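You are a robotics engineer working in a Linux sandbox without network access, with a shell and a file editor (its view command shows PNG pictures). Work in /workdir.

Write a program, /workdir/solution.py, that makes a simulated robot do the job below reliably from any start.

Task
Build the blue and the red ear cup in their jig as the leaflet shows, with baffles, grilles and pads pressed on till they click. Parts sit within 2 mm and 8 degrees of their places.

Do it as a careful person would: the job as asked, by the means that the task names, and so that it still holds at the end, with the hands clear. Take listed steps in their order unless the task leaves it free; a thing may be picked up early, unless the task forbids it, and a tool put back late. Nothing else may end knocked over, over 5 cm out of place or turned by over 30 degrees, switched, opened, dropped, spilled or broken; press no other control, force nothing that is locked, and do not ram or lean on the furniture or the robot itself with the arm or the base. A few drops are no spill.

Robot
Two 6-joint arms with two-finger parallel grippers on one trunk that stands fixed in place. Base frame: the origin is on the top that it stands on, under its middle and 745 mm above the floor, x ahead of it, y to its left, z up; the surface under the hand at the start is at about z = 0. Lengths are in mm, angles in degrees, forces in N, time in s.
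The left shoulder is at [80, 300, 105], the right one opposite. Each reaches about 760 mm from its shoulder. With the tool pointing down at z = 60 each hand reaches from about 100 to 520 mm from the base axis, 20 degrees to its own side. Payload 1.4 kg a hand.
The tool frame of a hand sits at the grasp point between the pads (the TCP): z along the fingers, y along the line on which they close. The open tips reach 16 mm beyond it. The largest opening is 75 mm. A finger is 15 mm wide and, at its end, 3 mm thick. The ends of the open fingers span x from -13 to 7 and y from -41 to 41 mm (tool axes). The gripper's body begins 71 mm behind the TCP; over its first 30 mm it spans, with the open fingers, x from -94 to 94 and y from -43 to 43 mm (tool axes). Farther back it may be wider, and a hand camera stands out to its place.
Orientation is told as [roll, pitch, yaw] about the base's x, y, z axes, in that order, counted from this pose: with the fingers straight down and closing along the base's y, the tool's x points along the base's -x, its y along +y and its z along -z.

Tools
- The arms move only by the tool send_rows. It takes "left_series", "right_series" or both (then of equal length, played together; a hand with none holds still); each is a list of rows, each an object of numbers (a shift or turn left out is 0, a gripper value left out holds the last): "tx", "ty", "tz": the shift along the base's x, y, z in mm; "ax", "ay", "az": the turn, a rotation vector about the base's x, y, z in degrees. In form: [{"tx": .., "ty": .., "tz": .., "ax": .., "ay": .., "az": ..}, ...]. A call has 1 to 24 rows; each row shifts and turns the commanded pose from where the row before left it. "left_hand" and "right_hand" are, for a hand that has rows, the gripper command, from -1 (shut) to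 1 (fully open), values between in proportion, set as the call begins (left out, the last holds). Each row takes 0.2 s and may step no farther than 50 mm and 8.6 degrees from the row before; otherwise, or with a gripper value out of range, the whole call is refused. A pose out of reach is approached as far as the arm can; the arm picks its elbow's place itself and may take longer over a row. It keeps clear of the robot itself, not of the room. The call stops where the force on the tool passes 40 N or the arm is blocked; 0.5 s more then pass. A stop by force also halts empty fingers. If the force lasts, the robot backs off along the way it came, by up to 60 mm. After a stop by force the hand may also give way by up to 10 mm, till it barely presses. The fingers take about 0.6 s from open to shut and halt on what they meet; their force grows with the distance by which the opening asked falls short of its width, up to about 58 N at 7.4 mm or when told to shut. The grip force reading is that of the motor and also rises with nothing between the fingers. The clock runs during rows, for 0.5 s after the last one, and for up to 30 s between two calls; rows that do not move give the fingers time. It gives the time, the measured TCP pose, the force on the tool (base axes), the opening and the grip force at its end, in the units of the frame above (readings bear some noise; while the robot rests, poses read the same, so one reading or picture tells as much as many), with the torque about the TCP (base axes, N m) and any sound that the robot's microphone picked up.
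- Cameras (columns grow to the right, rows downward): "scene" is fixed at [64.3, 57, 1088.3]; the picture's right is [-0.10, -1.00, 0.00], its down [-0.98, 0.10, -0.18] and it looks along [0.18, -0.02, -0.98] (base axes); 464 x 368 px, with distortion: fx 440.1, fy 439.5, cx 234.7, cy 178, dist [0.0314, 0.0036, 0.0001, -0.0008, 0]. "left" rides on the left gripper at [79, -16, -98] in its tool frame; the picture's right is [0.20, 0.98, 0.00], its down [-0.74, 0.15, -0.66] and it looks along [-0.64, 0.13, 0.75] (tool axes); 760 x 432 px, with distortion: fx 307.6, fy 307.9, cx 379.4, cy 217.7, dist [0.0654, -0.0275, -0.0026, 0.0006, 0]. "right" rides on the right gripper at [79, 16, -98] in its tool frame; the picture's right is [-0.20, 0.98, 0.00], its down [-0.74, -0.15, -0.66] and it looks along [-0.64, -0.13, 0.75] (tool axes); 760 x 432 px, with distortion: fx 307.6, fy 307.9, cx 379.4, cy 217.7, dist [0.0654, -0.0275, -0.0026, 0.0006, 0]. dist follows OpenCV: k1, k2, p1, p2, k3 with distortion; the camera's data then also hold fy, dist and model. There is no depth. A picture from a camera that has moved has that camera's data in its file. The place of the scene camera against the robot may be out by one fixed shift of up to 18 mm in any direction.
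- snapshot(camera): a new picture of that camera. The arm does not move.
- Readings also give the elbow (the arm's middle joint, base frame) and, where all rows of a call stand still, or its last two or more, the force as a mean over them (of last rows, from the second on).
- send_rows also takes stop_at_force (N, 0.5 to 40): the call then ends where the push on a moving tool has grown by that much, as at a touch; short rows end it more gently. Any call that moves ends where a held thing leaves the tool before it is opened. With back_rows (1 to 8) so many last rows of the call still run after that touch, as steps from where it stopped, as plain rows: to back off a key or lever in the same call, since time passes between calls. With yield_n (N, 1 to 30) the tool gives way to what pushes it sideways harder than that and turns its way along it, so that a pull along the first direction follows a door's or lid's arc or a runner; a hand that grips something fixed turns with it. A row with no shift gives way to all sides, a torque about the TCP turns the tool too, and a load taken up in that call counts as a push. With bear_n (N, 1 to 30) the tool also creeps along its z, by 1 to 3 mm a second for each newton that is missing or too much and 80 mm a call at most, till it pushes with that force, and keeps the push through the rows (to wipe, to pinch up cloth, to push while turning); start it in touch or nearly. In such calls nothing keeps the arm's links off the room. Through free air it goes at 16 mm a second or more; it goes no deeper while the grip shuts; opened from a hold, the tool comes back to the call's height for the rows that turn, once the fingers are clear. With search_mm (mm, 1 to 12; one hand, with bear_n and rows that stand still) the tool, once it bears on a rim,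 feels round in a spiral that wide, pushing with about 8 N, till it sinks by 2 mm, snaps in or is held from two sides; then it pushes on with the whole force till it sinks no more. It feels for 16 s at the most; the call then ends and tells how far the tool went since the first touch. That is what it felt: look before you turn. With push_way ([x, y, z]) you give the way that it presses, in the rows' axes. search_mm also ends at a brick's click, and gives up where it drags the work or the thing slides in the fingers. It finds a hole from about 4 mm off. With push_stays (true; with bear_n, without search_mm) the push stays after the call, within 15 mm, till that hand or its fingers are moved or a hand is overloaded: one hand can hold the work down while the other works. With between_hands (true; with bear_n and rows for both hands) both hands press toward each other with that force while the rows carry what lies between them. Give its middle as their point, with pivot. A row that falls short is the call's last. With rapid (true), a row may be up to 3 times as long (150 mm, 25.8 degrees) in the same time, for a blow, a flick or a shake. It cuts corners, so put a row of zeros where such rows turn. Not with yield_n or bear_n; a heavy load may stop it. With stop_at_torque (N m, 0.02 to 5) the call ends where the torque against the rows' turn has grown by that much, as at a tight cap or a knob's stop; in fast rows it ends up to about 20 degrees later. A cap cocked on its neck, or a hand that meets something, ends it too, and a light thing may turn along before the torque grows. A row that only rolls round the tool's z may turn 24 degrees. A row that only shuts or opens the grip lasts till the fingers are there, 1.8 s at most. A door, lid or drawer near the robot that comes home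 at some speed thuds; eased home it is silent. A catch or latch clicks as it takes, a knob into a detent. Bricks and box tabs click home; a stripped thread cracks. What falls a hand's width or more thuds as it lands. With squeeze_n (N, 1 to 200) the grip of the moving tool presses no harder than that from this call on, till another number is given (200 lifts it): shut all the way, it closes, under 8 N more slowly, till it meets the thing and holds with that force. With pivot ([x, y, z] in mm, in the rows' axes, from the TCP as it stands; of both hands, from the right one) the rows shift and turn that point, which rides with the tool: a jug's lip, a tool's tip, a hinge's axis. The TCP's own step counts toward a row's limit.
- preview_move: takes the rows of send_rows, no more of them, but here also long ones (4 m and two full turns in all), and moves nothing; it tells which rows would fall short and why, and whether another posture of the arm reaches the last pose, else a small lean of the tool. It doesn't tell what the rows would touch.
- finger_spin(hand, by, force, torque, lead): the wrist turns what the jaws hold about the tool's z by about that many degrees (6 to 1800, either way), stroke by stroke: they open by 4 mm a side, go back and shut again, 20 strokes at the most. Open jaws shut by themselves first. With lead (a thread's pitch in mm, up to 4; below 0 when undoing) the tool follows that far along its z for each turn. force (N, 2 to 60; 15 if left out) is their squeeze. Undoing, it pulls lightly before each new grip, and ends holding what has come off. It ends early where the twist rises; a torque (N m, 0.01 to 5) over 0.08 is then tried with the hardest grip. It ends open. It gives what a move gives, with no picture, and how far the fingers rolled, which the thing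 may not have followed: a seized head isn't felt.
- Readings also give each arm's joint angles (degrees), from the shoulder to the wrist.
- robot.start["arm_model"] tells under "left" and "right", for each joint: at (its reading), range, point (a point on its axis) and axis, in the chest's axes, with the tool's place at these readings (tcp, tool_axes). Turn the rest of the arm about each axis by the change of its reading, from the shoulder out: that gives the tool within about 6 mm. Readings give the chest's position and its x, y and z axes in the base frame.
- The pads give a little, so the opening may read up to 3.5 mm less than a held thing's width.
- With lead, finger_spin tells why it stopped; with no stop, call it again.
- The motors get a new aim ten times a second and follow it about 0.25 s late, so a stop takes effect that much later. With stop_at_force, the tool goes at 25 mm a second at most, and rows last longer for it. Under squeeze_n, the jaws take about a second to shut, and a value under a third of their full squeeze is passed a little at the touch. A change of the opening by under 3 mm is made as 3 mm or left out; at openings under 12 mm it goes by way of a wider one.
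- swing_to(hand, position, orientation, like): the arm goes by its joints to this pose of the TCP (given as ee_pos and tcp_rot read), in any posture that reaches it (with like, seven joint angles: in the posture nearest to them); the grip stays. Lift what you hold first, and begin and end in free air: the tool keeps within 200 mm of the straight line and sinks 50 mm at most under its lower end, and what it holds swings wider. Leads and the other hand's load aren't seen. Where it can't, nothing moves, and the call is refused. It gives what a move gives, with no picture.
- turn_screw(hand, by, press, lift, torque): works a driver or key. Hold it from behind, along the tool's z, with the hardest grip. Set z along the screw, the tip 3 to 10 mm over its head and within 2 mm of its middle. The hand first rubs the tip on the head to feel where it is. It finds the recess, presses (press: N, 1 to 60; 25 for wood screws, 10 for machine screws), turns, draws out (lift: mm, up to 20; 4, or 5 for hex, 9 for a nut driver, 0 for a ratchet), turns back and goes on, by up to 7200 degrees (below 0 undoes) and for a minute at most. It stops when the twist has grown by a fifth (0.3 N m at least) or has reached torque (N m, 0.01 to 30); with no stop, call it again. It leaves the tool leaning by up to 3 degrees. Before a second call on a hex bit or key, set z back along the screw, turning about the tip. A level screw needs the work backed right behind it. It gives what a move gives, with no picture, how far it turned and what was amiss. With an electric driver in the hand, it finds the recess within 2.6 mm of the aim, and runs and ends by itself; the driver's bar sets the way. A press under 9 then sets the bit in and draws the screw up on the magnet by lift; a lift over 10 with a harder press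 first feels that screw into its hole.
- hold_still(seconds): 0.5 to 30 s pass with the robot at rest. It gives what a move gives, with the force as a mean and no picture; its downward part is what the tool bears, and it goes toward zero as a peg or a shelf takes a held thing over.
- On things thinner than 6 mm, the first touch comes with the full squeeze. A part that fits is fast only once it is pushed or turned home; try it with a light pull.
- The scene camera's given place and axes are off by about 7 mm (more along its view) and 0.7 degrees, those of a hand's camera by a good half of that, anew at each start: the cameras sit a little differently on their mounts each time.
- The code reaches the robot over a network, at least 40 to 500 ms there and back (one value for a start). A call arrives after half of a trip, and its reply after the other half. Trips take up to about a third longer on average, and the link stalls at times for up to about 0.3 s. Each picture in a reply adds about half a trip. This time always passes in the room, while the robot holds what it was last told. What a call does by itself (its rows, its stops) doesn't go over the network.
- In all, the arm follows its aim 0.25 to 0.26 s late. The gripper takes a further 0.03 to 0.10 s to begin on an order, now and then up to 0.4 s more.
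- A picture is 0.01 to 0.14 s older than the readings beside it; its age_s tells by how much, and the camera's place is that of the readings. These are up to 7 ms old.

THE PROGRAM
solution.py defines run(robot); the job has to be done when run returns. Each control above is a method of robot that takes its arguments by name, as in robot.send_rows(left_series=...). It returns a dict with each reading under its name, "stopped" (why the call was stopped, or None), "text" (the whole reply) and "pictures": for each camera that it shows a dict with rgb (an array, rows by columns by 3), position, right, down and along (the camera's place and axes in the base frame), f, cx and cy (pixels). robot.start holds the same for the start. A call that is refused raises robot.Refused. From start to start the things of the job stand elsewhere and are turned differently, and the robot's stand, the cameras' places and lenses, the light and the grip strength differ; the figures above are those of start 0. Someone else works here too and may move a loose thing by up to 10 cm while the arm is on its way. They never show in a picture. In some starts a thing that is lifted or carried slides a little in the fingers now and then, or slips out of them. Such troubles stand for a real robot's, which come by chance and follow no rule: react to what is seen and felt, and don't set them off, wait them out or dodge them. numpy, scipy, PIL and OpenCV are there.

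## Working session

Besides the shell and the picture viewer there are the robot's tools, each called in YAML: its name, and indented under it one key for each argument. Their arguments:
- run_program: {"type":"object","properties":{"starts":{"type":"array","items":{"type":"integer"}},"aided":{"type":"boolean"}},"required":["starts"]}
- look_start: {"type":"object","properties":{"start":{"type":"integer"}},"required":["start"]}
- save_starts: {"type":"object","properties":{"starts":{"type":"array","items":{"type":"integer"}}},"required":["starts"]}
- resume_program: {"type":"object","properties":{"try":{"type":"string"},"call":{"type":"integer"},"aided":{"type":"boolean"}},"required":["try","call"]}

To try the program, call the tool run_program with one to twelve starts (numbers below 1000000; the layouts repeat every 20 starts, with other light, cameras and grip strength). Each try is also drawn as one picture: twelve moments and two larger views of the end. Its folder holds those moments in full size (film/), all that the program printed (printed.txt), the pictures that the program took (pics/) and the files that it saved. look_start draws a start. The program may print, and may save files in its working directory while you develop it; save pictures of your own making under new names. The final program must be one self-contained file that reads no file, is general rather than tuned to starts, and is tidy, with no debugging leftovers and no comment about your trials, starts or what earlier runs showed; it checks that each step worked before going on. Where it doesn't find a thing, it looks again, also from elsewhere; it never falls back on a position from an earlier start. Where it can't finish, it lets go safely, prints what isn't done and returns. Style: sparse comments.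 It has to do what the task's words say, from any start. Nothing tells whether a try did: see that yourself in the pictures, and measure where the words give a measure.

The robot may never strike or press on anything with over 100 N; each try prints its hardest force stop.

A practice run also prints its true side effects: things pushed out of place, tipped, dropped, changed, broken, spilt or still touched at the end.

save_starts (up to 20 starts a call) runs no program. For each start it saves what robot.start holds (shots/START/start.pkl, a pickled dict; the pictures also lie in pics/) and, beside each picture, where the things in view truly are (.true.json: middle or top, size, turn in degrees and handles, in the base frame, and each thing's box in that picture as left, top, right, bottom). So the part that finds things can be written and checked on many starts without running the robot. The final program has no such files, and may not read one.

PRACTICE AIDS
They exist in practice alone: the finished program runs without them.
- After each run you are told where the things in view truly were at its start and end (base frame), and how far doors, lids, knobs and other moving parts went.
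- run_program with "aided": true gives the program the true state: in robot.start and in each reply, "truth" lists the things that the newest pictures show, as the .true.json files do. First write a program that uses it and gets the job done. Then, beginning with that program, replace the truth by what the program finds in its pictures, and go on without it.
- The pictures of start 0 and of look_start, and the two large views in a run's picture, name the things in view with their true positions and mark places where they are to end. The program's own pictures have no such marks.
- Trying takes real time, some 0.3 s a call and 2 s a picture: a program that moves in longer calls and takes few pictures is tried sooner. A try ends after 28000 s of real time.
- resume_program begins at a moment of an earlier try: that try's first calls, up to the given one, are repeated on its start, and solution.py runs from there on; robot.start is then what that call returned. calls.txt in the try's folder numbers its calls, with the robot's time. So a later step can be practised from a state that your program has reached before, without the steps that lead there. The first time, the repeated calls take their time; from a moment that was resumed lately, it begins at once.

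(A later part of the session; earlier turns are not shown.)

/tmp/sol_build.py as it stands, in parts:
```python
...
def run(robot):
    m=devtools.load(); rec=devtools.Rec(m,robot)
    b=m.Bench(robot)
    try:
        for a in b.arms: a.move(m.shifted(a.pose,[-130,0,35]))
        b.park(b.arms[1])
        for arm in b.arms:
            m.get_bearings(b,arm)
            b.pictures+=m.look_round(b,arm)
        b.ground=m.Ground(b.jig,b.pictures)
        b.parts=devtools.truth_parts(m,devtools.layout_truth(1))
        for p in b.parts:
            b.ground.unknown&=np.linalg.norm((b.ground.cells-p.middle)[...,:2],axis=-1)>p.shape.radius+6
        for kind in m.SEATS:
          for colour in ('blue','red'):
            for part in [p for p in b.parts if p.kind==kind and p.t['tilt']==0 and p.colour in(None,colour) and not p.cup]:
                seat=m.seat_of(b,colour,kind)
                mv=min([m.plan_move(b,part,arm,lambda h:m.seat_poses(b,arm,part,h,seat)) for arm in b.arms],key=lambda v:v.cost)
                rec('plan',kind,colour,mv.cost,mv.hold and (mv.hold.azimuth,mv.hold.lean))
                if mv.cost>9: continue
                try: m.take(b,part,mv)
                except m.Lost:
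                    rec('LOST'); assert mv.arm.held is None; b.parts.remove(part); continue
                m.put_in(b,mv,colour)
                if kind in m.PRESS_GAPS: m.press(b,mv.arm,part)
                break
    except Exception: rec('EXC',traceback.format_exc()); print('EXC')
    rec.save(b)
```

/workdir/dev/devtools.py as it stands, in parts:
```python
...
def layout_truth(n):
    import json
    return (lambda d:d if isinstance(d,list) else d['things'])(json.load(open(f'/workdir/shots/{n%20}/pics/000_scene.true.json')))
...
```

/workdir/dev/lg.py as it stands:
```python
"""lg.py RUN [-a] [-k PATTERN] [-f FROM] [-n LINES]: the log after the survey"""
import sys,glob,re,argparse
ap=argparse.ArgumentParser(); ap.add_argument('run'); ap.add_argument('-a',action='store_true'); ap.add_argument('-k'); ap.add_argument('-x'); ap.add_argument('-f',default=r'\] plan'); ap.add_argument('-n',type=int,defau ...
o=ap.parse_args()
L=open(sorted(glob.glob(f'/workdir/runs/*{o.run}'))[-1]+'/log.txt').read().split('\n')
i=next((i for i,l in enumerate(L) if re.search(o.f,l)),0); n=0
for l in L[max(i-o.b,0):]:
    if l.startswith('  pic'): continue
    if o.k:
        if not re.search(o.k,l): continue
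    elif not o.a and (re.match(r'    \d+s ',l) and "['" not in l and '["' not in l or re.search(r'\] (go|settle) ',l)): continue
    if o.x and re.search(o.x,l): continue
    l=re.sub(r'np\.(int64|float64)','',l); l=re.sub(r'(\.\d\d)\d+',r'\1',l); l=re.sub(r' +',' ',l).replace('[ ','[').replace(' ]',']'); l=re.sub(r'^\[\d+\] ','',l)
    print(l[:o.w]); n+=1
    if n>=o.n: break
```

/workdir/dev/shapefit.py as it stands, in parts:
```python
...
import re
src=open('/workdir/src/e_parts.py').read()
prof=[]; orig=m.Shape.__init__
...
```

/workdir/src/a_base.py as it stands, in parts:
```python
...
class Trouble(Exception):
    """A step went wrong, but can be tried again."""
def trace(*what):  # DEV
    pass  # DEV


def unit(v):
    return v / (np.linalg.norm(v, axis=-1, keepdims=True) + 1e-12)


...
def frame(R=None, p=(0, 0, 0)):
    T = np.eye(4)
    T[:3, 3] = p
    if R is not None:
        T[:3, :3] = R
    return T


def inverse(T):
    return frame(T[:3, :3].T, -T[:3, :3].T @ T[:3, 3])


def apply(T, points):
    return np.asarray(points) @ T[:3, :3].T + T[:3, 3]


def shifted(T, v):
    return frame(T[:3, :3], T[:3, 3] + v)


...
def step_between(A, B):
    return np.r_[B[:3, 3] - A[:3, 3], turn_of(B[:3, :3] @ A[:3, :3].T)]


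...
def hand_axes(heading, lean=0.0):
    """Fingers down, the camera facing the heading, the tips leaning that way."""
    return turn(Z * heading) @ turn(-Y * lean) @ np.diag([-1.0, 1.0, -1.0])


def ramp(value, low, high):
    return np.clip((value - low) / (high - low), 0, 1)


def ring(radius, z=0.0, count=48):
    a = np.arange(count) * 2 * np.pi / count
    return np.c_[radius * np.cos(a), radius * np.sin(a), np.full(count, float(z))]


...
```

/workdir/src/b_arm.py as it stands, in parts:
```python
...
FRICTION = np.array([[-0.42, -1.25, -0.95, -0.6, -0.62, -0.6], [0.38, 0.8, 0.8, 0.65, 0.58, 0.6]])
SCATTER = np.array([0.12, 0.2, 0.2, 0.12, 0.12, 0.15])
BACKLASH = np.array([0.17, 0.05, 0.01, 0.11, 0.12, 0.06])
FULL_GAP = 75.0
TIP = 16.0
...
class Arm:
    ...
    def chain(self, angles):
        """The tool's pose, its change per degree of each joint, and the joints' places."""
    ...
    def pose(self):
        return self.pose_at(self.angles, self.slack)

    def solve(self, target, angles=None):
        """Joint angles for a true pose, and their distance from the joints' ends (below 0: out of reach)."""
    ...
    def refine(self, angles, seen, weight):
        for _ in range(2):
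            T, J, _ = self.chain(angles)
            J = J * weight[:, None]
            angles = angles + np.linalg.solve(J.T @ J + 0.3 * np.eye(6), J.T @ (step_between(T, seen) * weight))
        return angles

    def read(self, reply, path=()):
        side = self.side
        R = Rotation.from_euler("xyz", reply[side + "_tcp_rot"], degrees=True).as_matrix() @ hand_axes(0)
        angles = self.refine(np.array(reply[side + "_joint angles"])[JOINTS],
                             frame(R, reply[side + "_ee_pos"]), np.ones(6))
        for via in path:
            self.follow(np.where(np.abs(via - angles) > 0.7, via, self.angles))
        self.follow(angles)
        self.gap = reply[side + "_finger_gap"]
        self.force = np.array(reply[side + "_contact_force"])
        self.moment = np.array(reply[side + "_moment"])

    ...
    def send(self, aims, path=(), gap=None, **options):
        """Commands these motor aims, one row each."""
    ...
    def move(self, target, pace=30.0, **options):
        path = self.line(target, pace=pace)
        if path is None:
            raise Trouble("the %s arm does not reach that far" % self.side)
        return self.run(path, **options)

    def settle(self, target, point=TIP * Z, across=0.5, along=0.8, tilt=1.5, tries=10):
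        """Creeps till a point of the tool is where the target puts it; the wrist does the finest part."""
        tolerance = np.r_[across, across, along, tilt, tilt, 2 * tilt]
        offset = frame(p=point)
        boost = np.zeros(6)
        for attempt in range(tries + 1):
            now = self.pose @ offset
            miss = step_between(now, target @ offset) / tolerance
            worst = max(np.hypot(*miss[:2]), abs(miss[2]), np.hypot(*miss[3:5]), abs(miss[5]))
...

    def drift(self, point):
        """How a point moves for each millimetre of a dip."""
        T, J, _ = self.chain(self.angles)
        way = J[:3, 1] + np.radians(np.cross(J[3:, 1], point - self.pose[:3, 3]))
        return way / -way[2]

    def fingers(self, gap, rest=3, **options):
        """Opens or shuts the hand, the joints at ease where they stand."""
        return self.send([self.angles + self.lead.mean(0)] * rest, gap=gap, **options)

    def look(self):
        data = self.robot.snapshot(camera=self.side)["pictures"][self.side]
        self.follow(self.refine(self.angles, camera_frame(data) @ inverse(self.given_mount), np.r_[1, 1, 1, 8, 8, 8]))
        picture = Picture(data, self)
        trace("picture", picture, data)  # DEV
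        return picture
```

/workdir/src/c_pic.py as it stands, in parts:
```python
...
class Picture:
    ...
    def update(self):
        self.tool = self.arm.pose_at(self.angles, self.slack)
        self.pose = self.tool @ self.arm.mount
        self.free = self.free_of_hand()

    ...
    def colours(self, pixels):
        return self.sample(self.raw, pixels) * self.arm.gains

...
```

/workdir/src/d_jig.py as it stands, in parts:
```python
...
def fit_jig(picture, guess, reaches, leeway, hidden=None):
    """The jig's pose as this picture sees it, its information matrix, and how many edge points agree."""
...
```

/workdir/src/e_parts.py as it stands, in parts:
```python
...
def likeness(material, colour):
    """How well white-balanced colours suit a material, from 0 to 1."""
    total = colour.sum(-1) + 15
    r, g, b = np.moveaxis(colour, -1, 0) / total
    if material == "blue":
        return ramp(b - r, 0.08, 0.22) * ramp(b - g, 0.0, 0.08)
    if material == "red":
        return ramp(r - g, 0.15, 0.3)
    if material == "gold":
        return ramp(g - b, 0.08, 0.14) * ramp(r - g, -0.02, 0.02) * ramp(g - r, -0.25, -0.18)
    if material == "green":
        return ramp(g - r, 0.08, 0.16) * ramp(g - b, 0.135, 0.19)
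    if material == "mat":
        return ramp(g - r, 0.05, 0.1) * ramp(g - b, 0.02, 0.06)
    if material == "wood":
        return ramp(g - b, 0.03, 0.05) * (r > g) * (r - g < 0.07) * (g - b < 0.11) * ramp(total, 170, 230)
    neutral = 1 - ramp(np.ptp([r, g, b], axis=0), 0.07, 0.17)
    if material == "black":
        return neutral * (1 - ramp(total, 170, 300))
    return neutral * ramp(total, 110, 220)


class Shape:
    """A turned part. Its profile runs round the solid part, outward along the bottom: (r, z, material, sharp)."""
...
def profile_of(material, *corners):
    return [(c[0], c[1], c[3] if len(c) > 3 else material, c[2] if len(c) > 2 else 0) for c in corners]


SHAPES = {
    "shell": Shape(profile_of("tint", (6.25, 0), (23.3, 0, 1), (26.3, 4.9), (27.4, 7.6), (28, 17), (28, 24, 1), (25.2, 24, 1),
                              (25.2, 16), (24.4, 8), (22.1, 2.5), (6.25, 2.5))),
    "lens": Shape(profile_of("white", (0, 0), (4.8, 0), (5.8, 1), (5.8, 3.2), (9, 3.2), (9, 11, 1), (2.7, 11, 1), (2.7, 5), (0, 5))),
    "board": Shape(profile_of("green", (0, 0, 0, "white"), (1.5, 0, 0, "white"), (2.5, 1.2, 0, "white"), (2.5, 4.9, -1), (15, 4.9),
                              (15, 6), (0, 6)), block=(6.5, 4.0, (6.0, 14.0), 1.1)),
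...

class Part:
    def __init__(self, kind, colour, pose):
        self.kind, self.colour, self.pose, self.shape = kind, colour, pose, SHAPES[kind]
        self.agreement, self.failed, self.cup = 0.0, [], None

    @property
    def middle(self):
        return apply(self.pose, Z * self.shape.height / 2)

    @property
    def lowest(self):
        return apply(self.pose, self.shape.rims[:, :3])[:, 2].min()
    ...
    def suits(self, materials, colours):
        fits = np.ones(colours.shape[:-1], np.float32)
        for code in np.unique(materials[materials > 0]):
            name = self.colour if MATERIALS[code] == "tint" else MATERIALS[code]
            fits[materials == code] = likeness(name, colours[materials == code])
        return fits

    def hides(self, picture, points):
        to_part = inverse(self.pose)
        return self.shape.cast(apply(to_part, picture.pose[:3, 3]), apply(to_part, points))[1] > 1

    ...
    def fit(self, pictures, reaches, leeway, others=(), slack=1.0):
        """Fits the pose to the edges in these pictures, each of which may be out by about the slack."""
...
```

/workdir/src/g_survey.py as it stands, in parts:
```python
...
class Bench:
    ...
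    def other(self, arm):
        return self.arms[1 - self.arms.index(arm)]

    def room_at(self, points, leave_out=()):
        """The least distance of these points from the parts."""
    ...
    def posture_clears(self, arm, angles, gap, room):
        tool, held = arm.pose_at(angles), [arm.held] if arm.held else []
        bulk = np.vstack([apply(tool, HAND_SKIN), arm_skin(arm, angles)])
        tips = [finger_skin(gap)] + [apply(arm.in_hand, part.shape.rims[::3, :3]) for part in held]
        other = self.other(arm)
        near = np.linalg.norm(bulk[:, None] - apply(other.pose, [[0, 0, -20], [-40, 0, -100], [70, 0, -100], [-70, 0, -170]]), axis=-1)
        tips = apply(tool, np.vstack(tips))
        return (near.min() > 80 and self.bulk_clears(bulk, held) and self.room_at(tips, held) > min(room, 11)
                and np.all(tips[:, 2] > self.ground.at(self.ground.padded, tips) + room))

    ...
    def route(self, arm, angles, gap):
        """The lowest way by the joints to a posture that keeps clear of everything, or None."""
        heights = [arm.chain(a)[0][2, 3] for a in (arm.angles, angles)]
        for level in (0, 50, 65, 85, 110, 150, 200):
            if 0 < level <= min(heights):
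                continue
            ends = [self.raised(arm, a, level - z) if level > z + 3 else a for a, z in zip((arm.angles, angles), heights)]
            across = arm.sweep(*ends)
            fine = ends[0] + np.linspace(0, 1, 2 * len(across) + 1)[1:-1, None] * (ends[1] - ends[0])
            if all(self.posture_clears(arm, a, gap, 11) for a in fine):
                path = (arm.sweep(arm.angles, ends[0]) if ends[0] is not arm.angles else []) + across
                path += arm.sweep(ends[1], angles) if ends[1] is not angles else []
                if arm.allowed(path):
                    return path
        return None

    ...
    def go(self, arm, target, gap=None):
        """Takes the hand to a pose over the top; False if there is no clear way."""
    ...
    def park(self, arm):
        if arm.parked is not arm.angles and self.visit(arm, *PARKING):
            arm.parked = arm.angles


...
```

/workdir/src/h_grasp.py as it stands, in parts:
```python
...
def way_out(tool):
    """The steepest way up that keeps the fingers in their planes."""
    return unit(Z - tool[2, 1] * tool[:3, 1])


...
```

```bash
cd /workdir; python3 - <<'E'
s=open('src/b_arm.py').read()
a=s.index('    def settle('); b=s.index('    def drift(')
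s=s[:a]+'''    def ease(self):
        """The motor aims at which no joint is inclined to creep."""
        return self.angles + FRICTION.mean(0)

    def tap(self, change, boost=0.0):
        """Turns joints by small angles with a short pulse, which is surer than a step against friction."""
        way = np.sign(change)
        wanted = np.abs(change) + (1 - self.slack * way) * BACKLASH
        pulse = way * np.minimum(np.ptp(FRICTION, axis=0) / 2 + 0.15 + wanted / TAP_YIELD + boost, 4)
        self.send([np.clip(self.ease() + pulse, self.limits[0] + 0.3, self.limits[1] - 0.3), self.ease() + 0.5 * change])

    def settle(self, target, point=TIP * Z, across=0.5, along=0.7, tilt=1.5, tries=9):
        """Edges on till a point of the tool is where the target puts it; the wrist does the finest part."""
        tolerance = np.r_[across, across, along, tilt, tilt, 2 * tilt]
        offset, boost = frame(p=point), np.zeros(6)
        for attempt in range(tries + 1):
            now = self.pose @ offset
            miss = step_between(now, target @ offset) / tolerance
            worst = max(np.hypot(*miss[:2]), abs(miss[2]), np.hypot(*miss[3:5]), abs(miss[5]))
            if worst < 1 + 0.06 * attempt or attempt == tries:
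                break
            J = self.chain(self.angles)[1]
            J[:3] += np.radians(np.cross(J[3:].T, now[:3, :3] @ point)).T
            J /= tolerance[:, None]
            options = []
            for bits in range(1, 64):
                used = [j for j in range(6) if bits >> j & 1]
                change = np.zeros(6)
                change[used] = np.linalg.lstsq(J[:, used], miss, rcond=None)[0]
                scatter = (0.04 + 0.2 * np.abs(change[used]))
                options.append((np.sum((J @ change - miss) ** 2) + np.sum((J[:, used] * scatter) ** 2), bits, change))
            change, before = 0.85 * min(options)[2], self.angles
            boost = np.where(boost * change > 0, boost, 0)
            self.tap(change, np.abs(boost))
            stuck = (self.angles - before) * np.sign(change) < 0.3 * np.abs(change)
            boost = np.where(stuck, boost + 0.3 * np.sign(change), 0)
        trace("settle", self.side, attempt, (miss * tolerance).round(2))  # DEV
        return worst

    def dip(self, depth, wiggle=0.0):
        """Lowers the hand by the shoulder alone, or leans on what is in the way; the wrist may circle meanwhile."""
        aim = self.ease()
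        first = self.angles[1] + FRICTION[1, 1] - 0.2
        aim[1] = self.angles[1] + FRICTION[1, 1] - depth / self.chain(self.angles)[1][2, 1]
        count = int(depth / 2) + 1
        aims = np.tile(aim, (count + (13 if wiggle else 1), 1))
        aims[:count, 1] = np.linspace(first, aim[1], count + 1)[1:]
        if wiggle:
            radii = 0.7 + wiggle * np.array([0.2, 0.4, 0.6, 0.8, 1, 1, 1, 1, 1, 0.7, 0.4, 0.1])[:, None] / [3.2, 2.4]
            aims[count:-1, 3:5] += radii * ring(1, 0, 6)[np.arange(12) % 6, :2]
        return self.send(list(aims))

'''+s[b:]
s=s.replace("return self.send([self.angles + self.lead.mean(0)] * rest, gap=gap, **options)","return self.send([self.ease()] * rest, gap=gap, **options)")
s=s.replace("BACKLASH = np","TAP_YIELD = np.array([0.26, 0.56, 0.47, 0.33, 0.34, 0.33])\nBACKLASH = np",1)
s=s.replace('''        for _ in range(2):
            T, J, _ = self.chain(angles)
            J = J * weight[:, None]
            angles = angles + np.linalg.solve(J.T @ J + 0.3 * np.eye(6), J.T @ (step_between(T, seen) * weight))
        return angles
''','''        """Joint angles that agree with both the given ones and a pose of the tool."""
        T, J, _ = self.chain(angles)
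        J = J * weight[:, None]
        return angles + np.linalg.solve(J.T @ J + np.eye(6), J.T @ (step_between(T, seen) * weight))
''')
s=s.replace("frame(R, reply[side + \"_ee_pos\"]), np.ones(6))","frame(R, reply[side + \"_ee_pos\"]), np.r_[1, 1, 1, 0.7, 0.7, 0.7])")
s=s.replace("inverse(self.given_mount), np.r_[1, 1, 1, 8, 8, 8]))","inverse(self.given_mount), np.r_[0.5, 0.5, 0.5, 1, 1, 1]))")
open('src/b_arm.py','w').write(s)

s=open('src/e_parts.py').read()
s=s.replace('''    return neutral * ramp(total, 110, 220)
''','''    return neutral * (1 if material == "shaded" else ramp(total, 110, 220))
''')
s=s.replace('''            fits[materials == code] = likeness(name, colours[materials == code])
''','''            fits[materials == code] = likeness(name, colours[materials == code])
            if name in ("white", "grey"):
                fits[materials == code] = 0.4 * fits[materials == code] + 0.6 * likeness("shaded", colours[materials == code])
''')
s=s.replace('''}


class Part:''','''}
CLOSED_CUP = Shape(profile_of("tint", (0, 0), (23.3, 0), (26.3, 4.9), (27.4, 7.6), (28, 17), (28, 28, 1), (10.4, 28, 1), (10.4, 20), (0, 20)))


class Part:''')
open('src/e_parts.py','w').write(s)
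s=open('src/g_survey.py').read()
s=s.replace('''        for level in (0, 50, 65, 85, 110, 150, 200):
            if 0 < level <= min(heights):
                continue
''','''        lowest = max(70, min(heights))
        for level in [lowest] + [z for z in (85, 100, 120, 150, 200) if z > lowest + 8]:
''').replace('''                and np.all(tips[:, 2] > self.ground.at(self.ground.padded, tips) + room))''','''                and np.all(tips[:, 2] > np.maximum(self.ground.at(self.ground.padded, tips) + room, 3 * room)))''')
s=s.replace("self.room_at(tips, held) > min(room, 11)","self.room_at(tips, held) > room")
open('src/g_survey.py','w').write(s)
E
cat > src/i_handle.py <<'E'
# ---------------------------------------------------------------- taking and putting

# The height over its seat at which each kind of part is first guided.
MOUTHS = {"shell": 4.0, "lens": 2.6, "board": 4.5, "baffle": 4.0, "driver": 7.0, "grille": 4.5, "pad": 7.5}
# The opening with which the parts that click are pressed on.
PRESS_GAPS = {"baffle": 36, "grille": 26, "pad": 41}


class Lost(Trouble):
    """A part is not where it was believed to be."""


def beside(bench, part):
    return [p for p in bench.parts if p is not part and np.linalg.norm((p.middle - part.middle)[:2]) < 85]


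def sight(bench, picture, part, reaches, leeway, least=0.35):
    """Fits a part afresh to one picture."""
    before = part.pose
    part.fit([picture], reaches, leeway, beside(bench, part), slack=0.01)
    trace("sight", part, picture, step_between(before, part.pose))  # DEV
    if part.agreement < least:
        part.pose = before
        raise Lost("a %s is not where it was" % part.kind)


def sight_held(bench, arm, picture):
    """Measures how the part sits in the fingers."""
    part = arm.held
    part.pose = picture.tool @ arm.in_hand
    sight(bench, picture, part, (3, 2, 1, 0.7), [1.5, 1.5, 1, 2, 2, 3], 0.1)
    arm.in_hand = inverse(picture.tool) @ part.pose


def in_cup(bench, colour, kind):
    return next((p for p in bench.parts if p.cup == colour and p.kind == kind), None)


def seat_of(bench, colour, kind):
    return bench.jig @ frame(p=(0, NEST_Y[colour], SEATS[kind]))


def look_at_cup(bench, arm, colour):
    """A picture, with the arm's pose made to agree with the jig and the cup in it."""
    picture = arm.look()

    def agree(change):
        arm.local = change @ arm.local
        picture.update()
        if arm.held:
            arm.held.pose = picture.tool @ arm.in_hand

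    agree(np.eye(4))
    near = [p for p in bench.parts if np.linalg.norm(p.middle - bench.jig[:3, 3]) < 150]
    seen, _, count, share = fit_jig(picture, bench.jig, (13, 9, 6, 4, 2, 2), [4, 4, 3, 0.7, 0.7, 0.7],
                                    lambda points: np.any([p.hides(picture, points) for p in near], 0))
    trace("anchor", count, round(share, 2), step_between(bench.jig, seen).round(2))  # DEV
    if count >= 40 and share > 0.4:
        agree(bench.jig @ inverse(seen))
    shell = in_cup(bench, colour, "shell")
    if shell:
        sight(bench, picture, shell, (2, 1, 0.7), [0.8, 0.8, 0.6, 0.05, 0.05, 0.05], 0)
        seen, shell.pose = shell.pose, seat_of(bench, colour, "shell")
        if shell.agreement > 0.3:
            agree(frame(p=(shell.pose - seen)[:3, 3]))
    return picture


def come_down(arm, target, across=0.8):
    """Lowers the hand to a pose without going beyond it."""
    arm.move(shifted(target, 3 * Z), pace=8, rest=1, care=1)
    arm.settle(target, across=across, along=0.5)


def take(bench, part, move):
    arm, hold = move.arm, move.hold
    bench.park(bench.other(arm))
    tool = part.pose @ hold.tool
    if not any(bench.go(arm, shifted(tool, way_out(tool) * up), move.opening) for up in (42, 32, 22)):
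        raise Trouble("there is no clear way to a " + part.kind)
    sight(bench, arm.look(), part, (4, 3, 2, 1), [5, 5, 1.5, 3, 3, 8])
    tool = part.pose @ hold.tool
    arm.move(shifted(tool, way_out(tool) * (part.shape.height - GRIPS[part.kind][1] + 6)), pace=10, rest=2, care=1)
    sight(bench, arm.look(), part, (2, 1, 0.7), [2, 2, 1, 2, 2, 3])
    come_down(arm, part.pose @ hold.tool)
    arm.in_hand = inverse(arm.pose) @ part.pose
    trace("miss", step_between(part.pose @ hold.tool @ frame(p=TIP * Z), arm.pose @ frame(p=TIP * Z)).round(1))  # DEV
    arm.in_hand[1, 3] -= apply(arm.in_hand, Z * GRIPS[part.kind][1])[1]
    arm.fingers(0, squeeze_n=GRIPS[part.kind][2], rest=7)
    trace("gripped", part.kind, hold.width, arm.gap)  # DEV
    arm.held = part
    arm.move(shifted(arm.pose, 22 * Z), pace=8, rest=2)
    sight_held(bench, arm, arm.look())


def let_go(arm, gap, up=24):
    part = arm.held
    part.pose = arm.pose @ arm.in_hand
    arm.fingers(gap, rest=3)
    arm.held = None
    arm.move(shifted(arm.pose, up * Z), pace=6, rest=2)


def off_seat(bench, picture, part, colour):
    """How far the part is from its seat, across the line of sight: sideways and upward."""
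    miss = part.pose[:3, 3] - seat_of(bench, colour, part.kind)[:3, 3] + (part.pose[:3, 2] - Z) * part.shape.height
    ray = unit(part.middle - picture.pose[:3, 3])
    sideways = unit(np.cross(ray, Z))
    upward = np.cross(sideways, ray)
    return np.array([miss @ sideways, miss @ upward / upward[2]])


def put_in(bench, move, colour):
    arm, part = move.arm, move.arm.held
    mouth = MOUTHS[part.kind]

    def goal(up):
        return frame(move.goal[:3, :3], seat_of(bench, colour, part.kind)[:3, 3] + up * Z)

    def height():
        return (arm.pose @ arm.in_hand - goal(0))[2, 3]

    clear = max(mouth, SHAPES["shell"].height - SEATS[part.kind] if part.kind != "shell" else 0)
    if not any(bench.go(arm, goal(clear + up) @ inverse(arm.in_hand)) for up in (22, 14)):
        raise Trouble("there is no clear way to the %s cup" % colour)
    sight_held(bench, arm, look_at_cup(bench, arm, colour))
    hover = mouth + 2.5
    for up in ([clear + 3] if clear > hover else []) + [hover + 2]:
        arm.move(goal(up) @ inverse(arm.in_hand), pace=6, rest=1, care=1)
        arm.settle(goal(up) @ inverse(arm.in_hand), arm.in_hand[:3, 3], 1.0, 2.0)
    for _ in range(4):
        sight_held(bench, arm, look_at_cup(bench, arm, colour))
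        way = arm.drift(goal(mouth)[:3, 3])
        miss = part.pose[:3, 3] + way * (height() - mouth + 1) - goal(mouth - 1)[:3, 3]
        trace("aim", miss.round(2), round(height(), 2), round(part.tilt, 1))  # DEV
        if np.linalg.norm(miss) < 0.5 and part.tilt < 2 and height() < hover + 2:
            break
        arm.settle(shifted(goal(mouth - 1), -way * (hover - mouth + 1)) @ inverse(arm.in_hand), arm.in_hand[:3, 3], 0.3, 1.0, 1.2)
    for extra, wiggle in ((1, 0), (3, 0), (4, 0.5), (4, 1.5)):
        arm.dip(max(height(), 0) + extra, wiggle)
        trace("dipped", wiggle, (arm.pose @ arm.in_hand - goal(0))[:3, 3].round(2), arm.force)  # DEV
        if height() < 0.6 and extra > 1:
            break
    picture = look_at_cup(bench, arm, colour)
    sight_held(bench, arm, picture)
    trace("seated", (part.pose - goal(0))[:3, 3].round(2), round(part.tilt, 1), off_seat(bench, picture, part, colour).round(2))  # DEV
    let_go(arm, move.hold.width + LET_GO, clear + 16)
    picture = look_at_cup(bench, arm, colour)
    sight(bench, picture, part, (2, 1, 0.7), [1, 1, 2, 3, 3, 3], 0)
    trace("left", (part.pose - goal(0))[:3, 3].round(2), round(part.tilt, 1), off_seat(bench, picture, part, colour).round(2))  # DEV
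    part.cup = colour
    if part.kind not in PRESS_GAPS:
        part.pose = goal(0)


def press(bench, arm, part):
    seat = seat_of(bench, part.cup, part.kind)
    heading = np.degrees(np.arctan2(-arm.pose[0, 1], arm.pose[1, 1]))
    R = hand_axes(heading, 0)
    top = part.pose[2, 3] + part.shape.height
    tool = frame(R, np.r_[seat[:2, 3], top] - TIP * R[:, 2])
    arm.move(shifted(tool, 8 * Z), pace=8, gap=PRESS_GAPS[part.kind], rest=2)
    come_down(arm, shifted(tool, 1.5 * Z))
    for force in (6, 10, 15, 20, 25, 30):
        reply = arm.send([arm.aim] * 10, bear_n=force, push_way=[0, 0, -1])
        trace("press", force, step_between(tool @ frame(p=TIP * Z), arm.pose @ frame(p=TIP * Z)).round(1), arm.force)  # DEV
        if "click" in reply["text"]:
            break
    arm.move(shifted(tool, 25 * Z), pace=8, rest=2)
    picture = look_at_cup(bench, arm, part.cup)
    sight(bench, picture, part, (2, 1, 0.7), [1, 1, 2, 3, 3, 3], 0)
    trace("pressed", (part.pose - seat)[:3, 3].round(2), round(part.tilt, 1), off_seat(bench, picture, part, part.cup).round(2))  # DEV
    part.pose = seat
    if part.kind == "baffle":
        in_cup(bench, part.cup, "shell").shape = CLOSED_CUP
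        bench.parts = [p for p in bench.parts if p.cup != part.cup or p.kind == "shell"]


E
cp /tmp/sol_build.py solution.py; python3 - <<'E'
s=open('/workdir/solution.py').read()
s=s.replace("p.t['tilt']==0 and ","").replace("layout_truth(1)","layout_truth(1))\n        b.parts[2].pose[2,3]=6; b.parts=list(b.parts")
open('/workdir/solution.py','w').write(s)
E
python3 -c "
import sys; sys.path.insert(0,'dev'); import devtools as D
for t in D.layout_truth(1): print(t['name'],t['centre'],t['tilt'],end='; ')"
```

```text
cup shell [114.0, 128.0, 12.0] 0; lamp lens [507.0, 291.0, 5.0] 0; speaker driver [201.0, 23.0, 6.0] 0; cup shell [286.0, -313.0, 18.0] 0; round lamp board [395.0, -130.0, 7.0] 0; speaker driver [500.0, -406.0, 6.0] 0; baffle ring [399.0, 260.0, 18.0] 0; speaker grille [317.0, 265.0, 16.0] 0; ear pad [496.0, 220.0, 8.0] 0; baffle ring [399.0, -430.0, 18.0] 0; speaker grille [317.0, -435.0, 16.0] 0; ear pad [266.0, -219.0, 12.0] 7; leaflet [600.0, -89.0, 133.0] 0; small pad carton [657.0, 395.0, 50.0] 0; small driver carton [657.0, -555.0, 50.0] 0; 
```

run_program:
  starts: [21]

```text
start 21: the program ran to its end; ended at 542 s after 452 calls; force stops 1, the hardest at 40 N; side effects: ec baffle red is still touched; picture: runs/017_start21/film.png
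truly, at the start (base frame, mm): cup shell middle [114.0, 128.0, 12.0], turned -61.0 degrees; lamp lens middle [507.0, 291.0, 5.0], turned -159.0 degrees; round lamp board middle [325.0, 165.0, 13.0], turned -112.0 degrees; speaker driver middle [201.0, 23.0, 6.0], turned 61.0 degrees; cup shell middle [286.0, -313.0, 18.0], turned 144.0 degrees; lamp lens middle [390.0, 46.0, 5.0], turned -127.0 degrees; round lamp board middle [395.0, -130.0, 7.0], turned -64.0 degrees; speaker driver middle [500.0, -406.0, 6.0], turned 22.0 degrees; baffle ring middle [399.0, 260.0, 18.0], turned -90.0 degrees; speaker grille middle [317.0, 265.0, 16.0], turned -90.0 degrees; ear pad middle [496.0, 220.0, 8.0], turned 117.0 degrees; baffle ring middle [399.0, -430.0, 18.0], turned -90.0 degrees; speaker grille middle [317.0, -435.0, 16.0], turned -90.0 degrees; ear pad middle [266.0, -219.0, 12.0], turned -58.0 degrees; leaflet middle [600.0, -89.0, 133.0], turned -93.0 degrees; small pad carton middle [657.0, 395.0, 50.0], turned -92.0 degrees
truly, at the end (base frame, mm): cup shell middle [320.0, 33.0, 23.0], turned -13.0 degrees; lamp lens middle [321.0, 32.0, 9.0], turned 152.0 degrees; speaker driver middle [201.0, 23.0, 6.0], turned 61.0 degrees; cup shell middle [294.0, -140.0, 26.0], turned -170.0 degrees; lamp lens middle [390.0, 46.0, 5.0], turned -127.0 degrees; round lamp board middle [392.0, -194.0, 7.0], turned -62.0 degrees; speaker driver middle [500.0, -406.0, 6.0], turned 22.0 degrees; baffle ring middle [320.0, 30.0, 10.0], turned 87.0 degrees; speaker grille middle [317.0, 265.0, 16.0], turned -90.0 degrees; ear pad middle [496.0, 220.0, 8.0], turned 117.0 degrees; baffle ring middle [296.0, -143.0, 39.0], turned -13.0 degrees; speaker grille middle [317.0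, -435.0, 16.0], turned -90.0 degrees; ear pad middle [266.0, -219.0, 12.0], turned -58.0 degrees; leaflet middle [600.0, -89.0, 133.0], turned -93.0 degrees; small pad carton middle [657.0, 395.0, 50.0], turned -92.0 degrees
EXC
```

```bash
cd /workdir; python3 dev/lg.py start21 -x "anchor|sight" -n 170 -w 200
```

```text
plan shell blue 1.61 ((345), 4)
miss [0. 0.1 0.3 0.7 0.1 0.9]
gripped shell 56 54.8
aim [-0.48 0.85 0.] 10.36 0.1
aim [-0.75 0.82 0.] 8.13 0.5
aim [-0.72 0.62 0.] 6.46 0.9
aim [0.04 0.11 -0.] 6.54 0.8
dipped 0 [-0.16 0.57 1.89] [-2.9 5. -0.1]
dipped 0 [-0.33 0.79 1.72] [-4.4 7.7 -0.2]
dipped 0.5 [-0.29 0.96 1.39] [-3.4 5. 0.4]
dipped 1.5 [-0.06 0.69 1.39] [-4. 6.3 1.]
seated [-0.3 0.44 2.02] 1.2 [0.08 1.94]
left [-0.04 0.16 1.44] 0.0 [-0.09 1.23]
plan shell red 1.55 ((210), 4)
miss [0.3 0. -0.5 0.3 0.6 -0.3]
gripped shell 56 54.8
aim [-1.88 -2. -0.] 8.67 0.4
aim [1.3 0.89 -0.] 7.14 0.4
aim [-2.76 -1.79 -0.] 5.69 2.6
aim [0.12 -0.02 -0.] 6.86 1.9
dipped 0 [-0.41 -0.45 1.87] [-5. -2.3 2.7]
dipped 0 [-0.38 -0.42 1.76] [-4.6 -1.7 3.9]
dipped 0.5 [-0.4 -0.37 1.3] [-2.6 -1.5 3.6]
dipped 1.5 [-0.45 -0.39 1.25] [-3.8 -2.7 4.7]
seated [-0.08 -0.26 1.12] 4.0 [0.09 2.99]
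left [-0.55 -0.41 1.03] 5.1 [0.05 3.25]
plan lens blue 4.02 ((165), 17)
miss [-0.5 -0.1 -1.5 0.3 0.7 1.]
gripped lens 18 16.8
aim [-0.3 2.37 -0.] 9.59 0.3
aim [0.61 -0.4 -0.] 4.02 0.4
aim [-0.51 0.7 -0.] 4.55 1.0
aim [-0.21 0.29 -0.] 4.93 1.2
dipped 0 [-0.24 0.52 1.13] [-2.2 5. -0.3]
dipped 0 [-0.36 0.83 0.71] [-2.8 3. 2.3]
dipped 0.5 [-0.23 0.75 0.71] [-3.8 6.1 1.1]
dipped 1.5 [-0.19 0.65 0.44] [-4.3 5.4 0.8]
seated [-0.31 0.14 0.85] 1.5 [0.05 0.81]
left [-0.36 0.37 0.27] 1.3 [-0.08 -0.07]
plan board blue 1.77 (90, 4)
LOST 
plan baffle blue 1.57 ((90), 4)
miss [0.3 0. -0.2 -0.3 0.2 -0.2]
gripped baffle 56 55.1
aim [-0.15 1.93 -0.] 9.57 0.4
aim [0.2 0.31 -0.] 7.0 0.7
dipped 0 [0.15 0.49 3.62] [-2.1 1.9 1.2]
dipped 0 [-0.15 0.97 1.67] [-4.1 5.5 -0.6]
dipped 0.5 [-0.14 1.06 1.31] [-5.5 6.4 -0.6]
dipped 1.5 [-0.25 0.89 1.33] [-3.5 4.8 0.4]
seated [-0.53 1.17 2.49] 0.3 [-0.44 0.94]
left [0.13 0.87 2.27] 1.1 [-0.64 1.27]
press 6 [1. -1.3 0.3 -1.2 0.1 0.6] [4.8 -7.4 7.5]
press 10 [0.9 -1.3 -0.5 -1.8 -0.3 0.6] [4.2 -6.1 10.8]
press 15 [0.8 -1.1 -1.5 -2.4 -0.8 0.6] [2.2 -4.3 14.9]
press 20 [0.7 -1.2 -3. -3.1 -1.2 0.7] [1.6 -2. 21.1]
 433s l n10 tip [297.9 -33.1 33.7] F [-0.7 -1. 25.9] gap 35.1 {'bear_n': 25, 'push_way': [0, 0, -1]} ['heard: snap']
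press 25 [1. -1.4 -4.5 -3.6 -1.5 0.7] [-0.7 -1. 25.9]
press 30 [0.2 -0.1 -6.9 -3.7 -1.6 0.7] [-0.8 -0.2 29.8]
pressed [0.26 0.82 0.68] 0.8 [-0.74 0.07]
plan baffle red 1.62 ((60), 4)
miss [-0.2 0.1 -1. 0.3 0.1 -0.6]
gripped baffle 56 54.8
aim [-1.66 -2.49 -0.] 8.07 0.6
aim [0.86 0.83 -0.] 7.03 0.3
aim [-0.93 -0.39 -0.] 6.22 0.2
aim [1.18 0.64 -0.] 6.68 0.3
dipped 0 [0.05 0.14 2.94] [-3.2 -2.5 2.7]
dipped 0 [0.11 0.13 2.69] [-4.8 -3.6 3.8]
dipped 0.5 [-0.01 0.12 2.65] [-3.8 -2.3 4.5]
dipped 1.5 [-0.04 0.1 2.63] [-3.9 -2.2 5.1]
seated [-1.27 -0.56 2.62] 1.3 [-0.07 1.02]
left [-0.72 0.22 2.3] 1.7 [-0.68 1.15]
press 6 [0.4 0.1 1.3 -0. 0.5 -0.4] [4. 3.3 8.9]
press 10 [0.2 -0. 1. 0.2 0.2 -0.4] [5.3 2.8 12.4]
press 15 [0.2 0.1 0.7 0.4 -0.1 -0.4] [2.5 1.7 17.4]
 529s r n10 tip [297.4 -135.5 37.9] F [3. 2.1 21.2] gap 37.7 {'bear_n': 20, 'push_way': [0, 0, -1]} ['heard: snap']
press 20 [0.5 0.2 -0.4 0.6 -0.5 -0.3] [3. 2.1 21.2]
press 25 [-0.1 -0.2 -0.9 0.8 -0.8 -0.3] [1.6 0.1 26.1]
press 30 [-1.1 -0.9 -3. 0.7 -0.7 -0.4] [0.9 1.4 30.4]
pressed [-0.12 0.56 0.4] 1.6 [-0.68 0.28]
plan driver blue 1.57 ((240), 4)
 542s r n10 tip [305.2 -167.1 34.3] F [-2.5 -0.4 0.2] gap 45.2 ['stops so far: 1, the hardest at 40 N', 'stopped in row 5 (right hand): the force on the tool passed its limit at 40 N (the readings are
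EXC Traceback (most recent call last):
 File "solution.py", line 24, in run
 try: m.take(b,part,mv)
 ~~~~~~^^^^^^^^^^^
 File "/tmp/sol_3551.py", line 1493, in take
 bench.park(bench.other(arm))
 ~~~~~~~~~~^^^^^^^^^^^^^^^^^^
 File "/tmp/sol_3551.py", line 1188, in park
 if arm.parked is not arm.angles and self.visit(arm, *PARKING):
 ~~~~~~~~~~^^^^^^^^^^^^^^^
 File "/tmp/sol_3551.py", line 1183, in visit
 if self.go(arm, target, gap):
 ~~~~~~~^^^^^^^^^^^^^^^^^^
 File "/tmp/sol_3551.py", line 1172, in go
 arm.run(path, gap=gap, rest=2)
 ~~~~~~~^^^^^^^^^^^^^^^^^^^^^^^
 File "/tmp/sol_3551.py", line 253, in run
 raise Trouble("the %s arm was stopped (%s)" % (self.side, reply["stopped"] or "out of reach"))
sol.Trouble: the right arm was stopped (stopped in row 5 (right hand): the force on the tool passed its limit at 40 N (the readings are from after the stop); the commanded pose is now the measured one
```

```bash
cd /workdir; ls; wc -l src/*.py dev/*.py; cat solution.py
```

```text
dev
pics
runs
shots
solution.py
src
start0
    97 src/a_base.py
   266 src/b_arm.py
   154 src/c_pic.py
   131 src/d_jig.py
   228 src/e_parts.py
   195 src/f_find.py
   185 src/g_survey.py
   160 src/h_grasp.py
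   178 src/i_handle.py
    19 dev/cam.py
    70 dev/devtools.py
    38 dev/errfit.py
    67 dev/fingfit.py
    81 dev/jigba.py
    17 dev/jigerr.py
    74 dev/kin.py
    15 dev/lg.py
    22 dev/marks.py
    53 dev/shapefit.py
     6 dev/t1.py
     7 dev/t2.py
     8 dev/t3.py
    37 dev/t4.py
    14 dev/t5.py
    19 dev/t6.py
    23 dev/t7.py
    23 dev/t8.py
  2187 total
import sys; sys.path.insert(0,'/workdir/dev')
import devtools, traceback, numpy as np
def run(robot):
    m=devtools.load(); rec=devtools.Rec(m,robot)
    b=m.Bench(robot)
    try:
        for a in b.arms: a.move(m.shifted(a.pose,[-130,0,35]))
        b.park(b.arms[1])
        for arm in b.arms:
            m.get_bearings(b,arm)
            b.pictures+=m.look_round(b,arm)
        b.ground=m.Ground(b.jig,b.pictures)
        b.parts=devtools.truth_parts(m,devtools.layout_truth(1))
        b.parts[2].pose[2,3]=6; b.parts=list(b.parts)
        for p in b.parts:
            b.ground.unknown&=np.linalg.norm((b.ground.cells-p.middle)[...,:2],axis=-1)>p.shape.radius+6
        for kind in m.SEATS:
          for colour in ('blue','red'):
            for part in [p for p in b.parts if p.kind==kind and p.colour in(None,colour) and not p.cup]:
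                seat=m.seat_of(b,colour,kind)
                mv=min([m.plan_move(b,part,arm,lambda h:m.seat_poses(b,arm,part,h,seat)) for arm in b.arms],key=lambda v:v.cost)
                rec('plan',kind,colour,mv.cost,mv.hold and (mv.hold.azimuth,mv.hold.lean))
                if mv.cost>9: continue
                try: m.take(b,part,mv)
                except m.Lost:
                    rec('LOST'); assert mv.arm.held is None; b.parts.remove(part); continue
                m.put_in(b,mv,colour)
                if kind in m.PRESS_GAPS: m.press(b,mv.arm,part)
                break
    except Exception: rec('EXC',traceback.format_exc()); print('EXC')
    rec.save(b)
```

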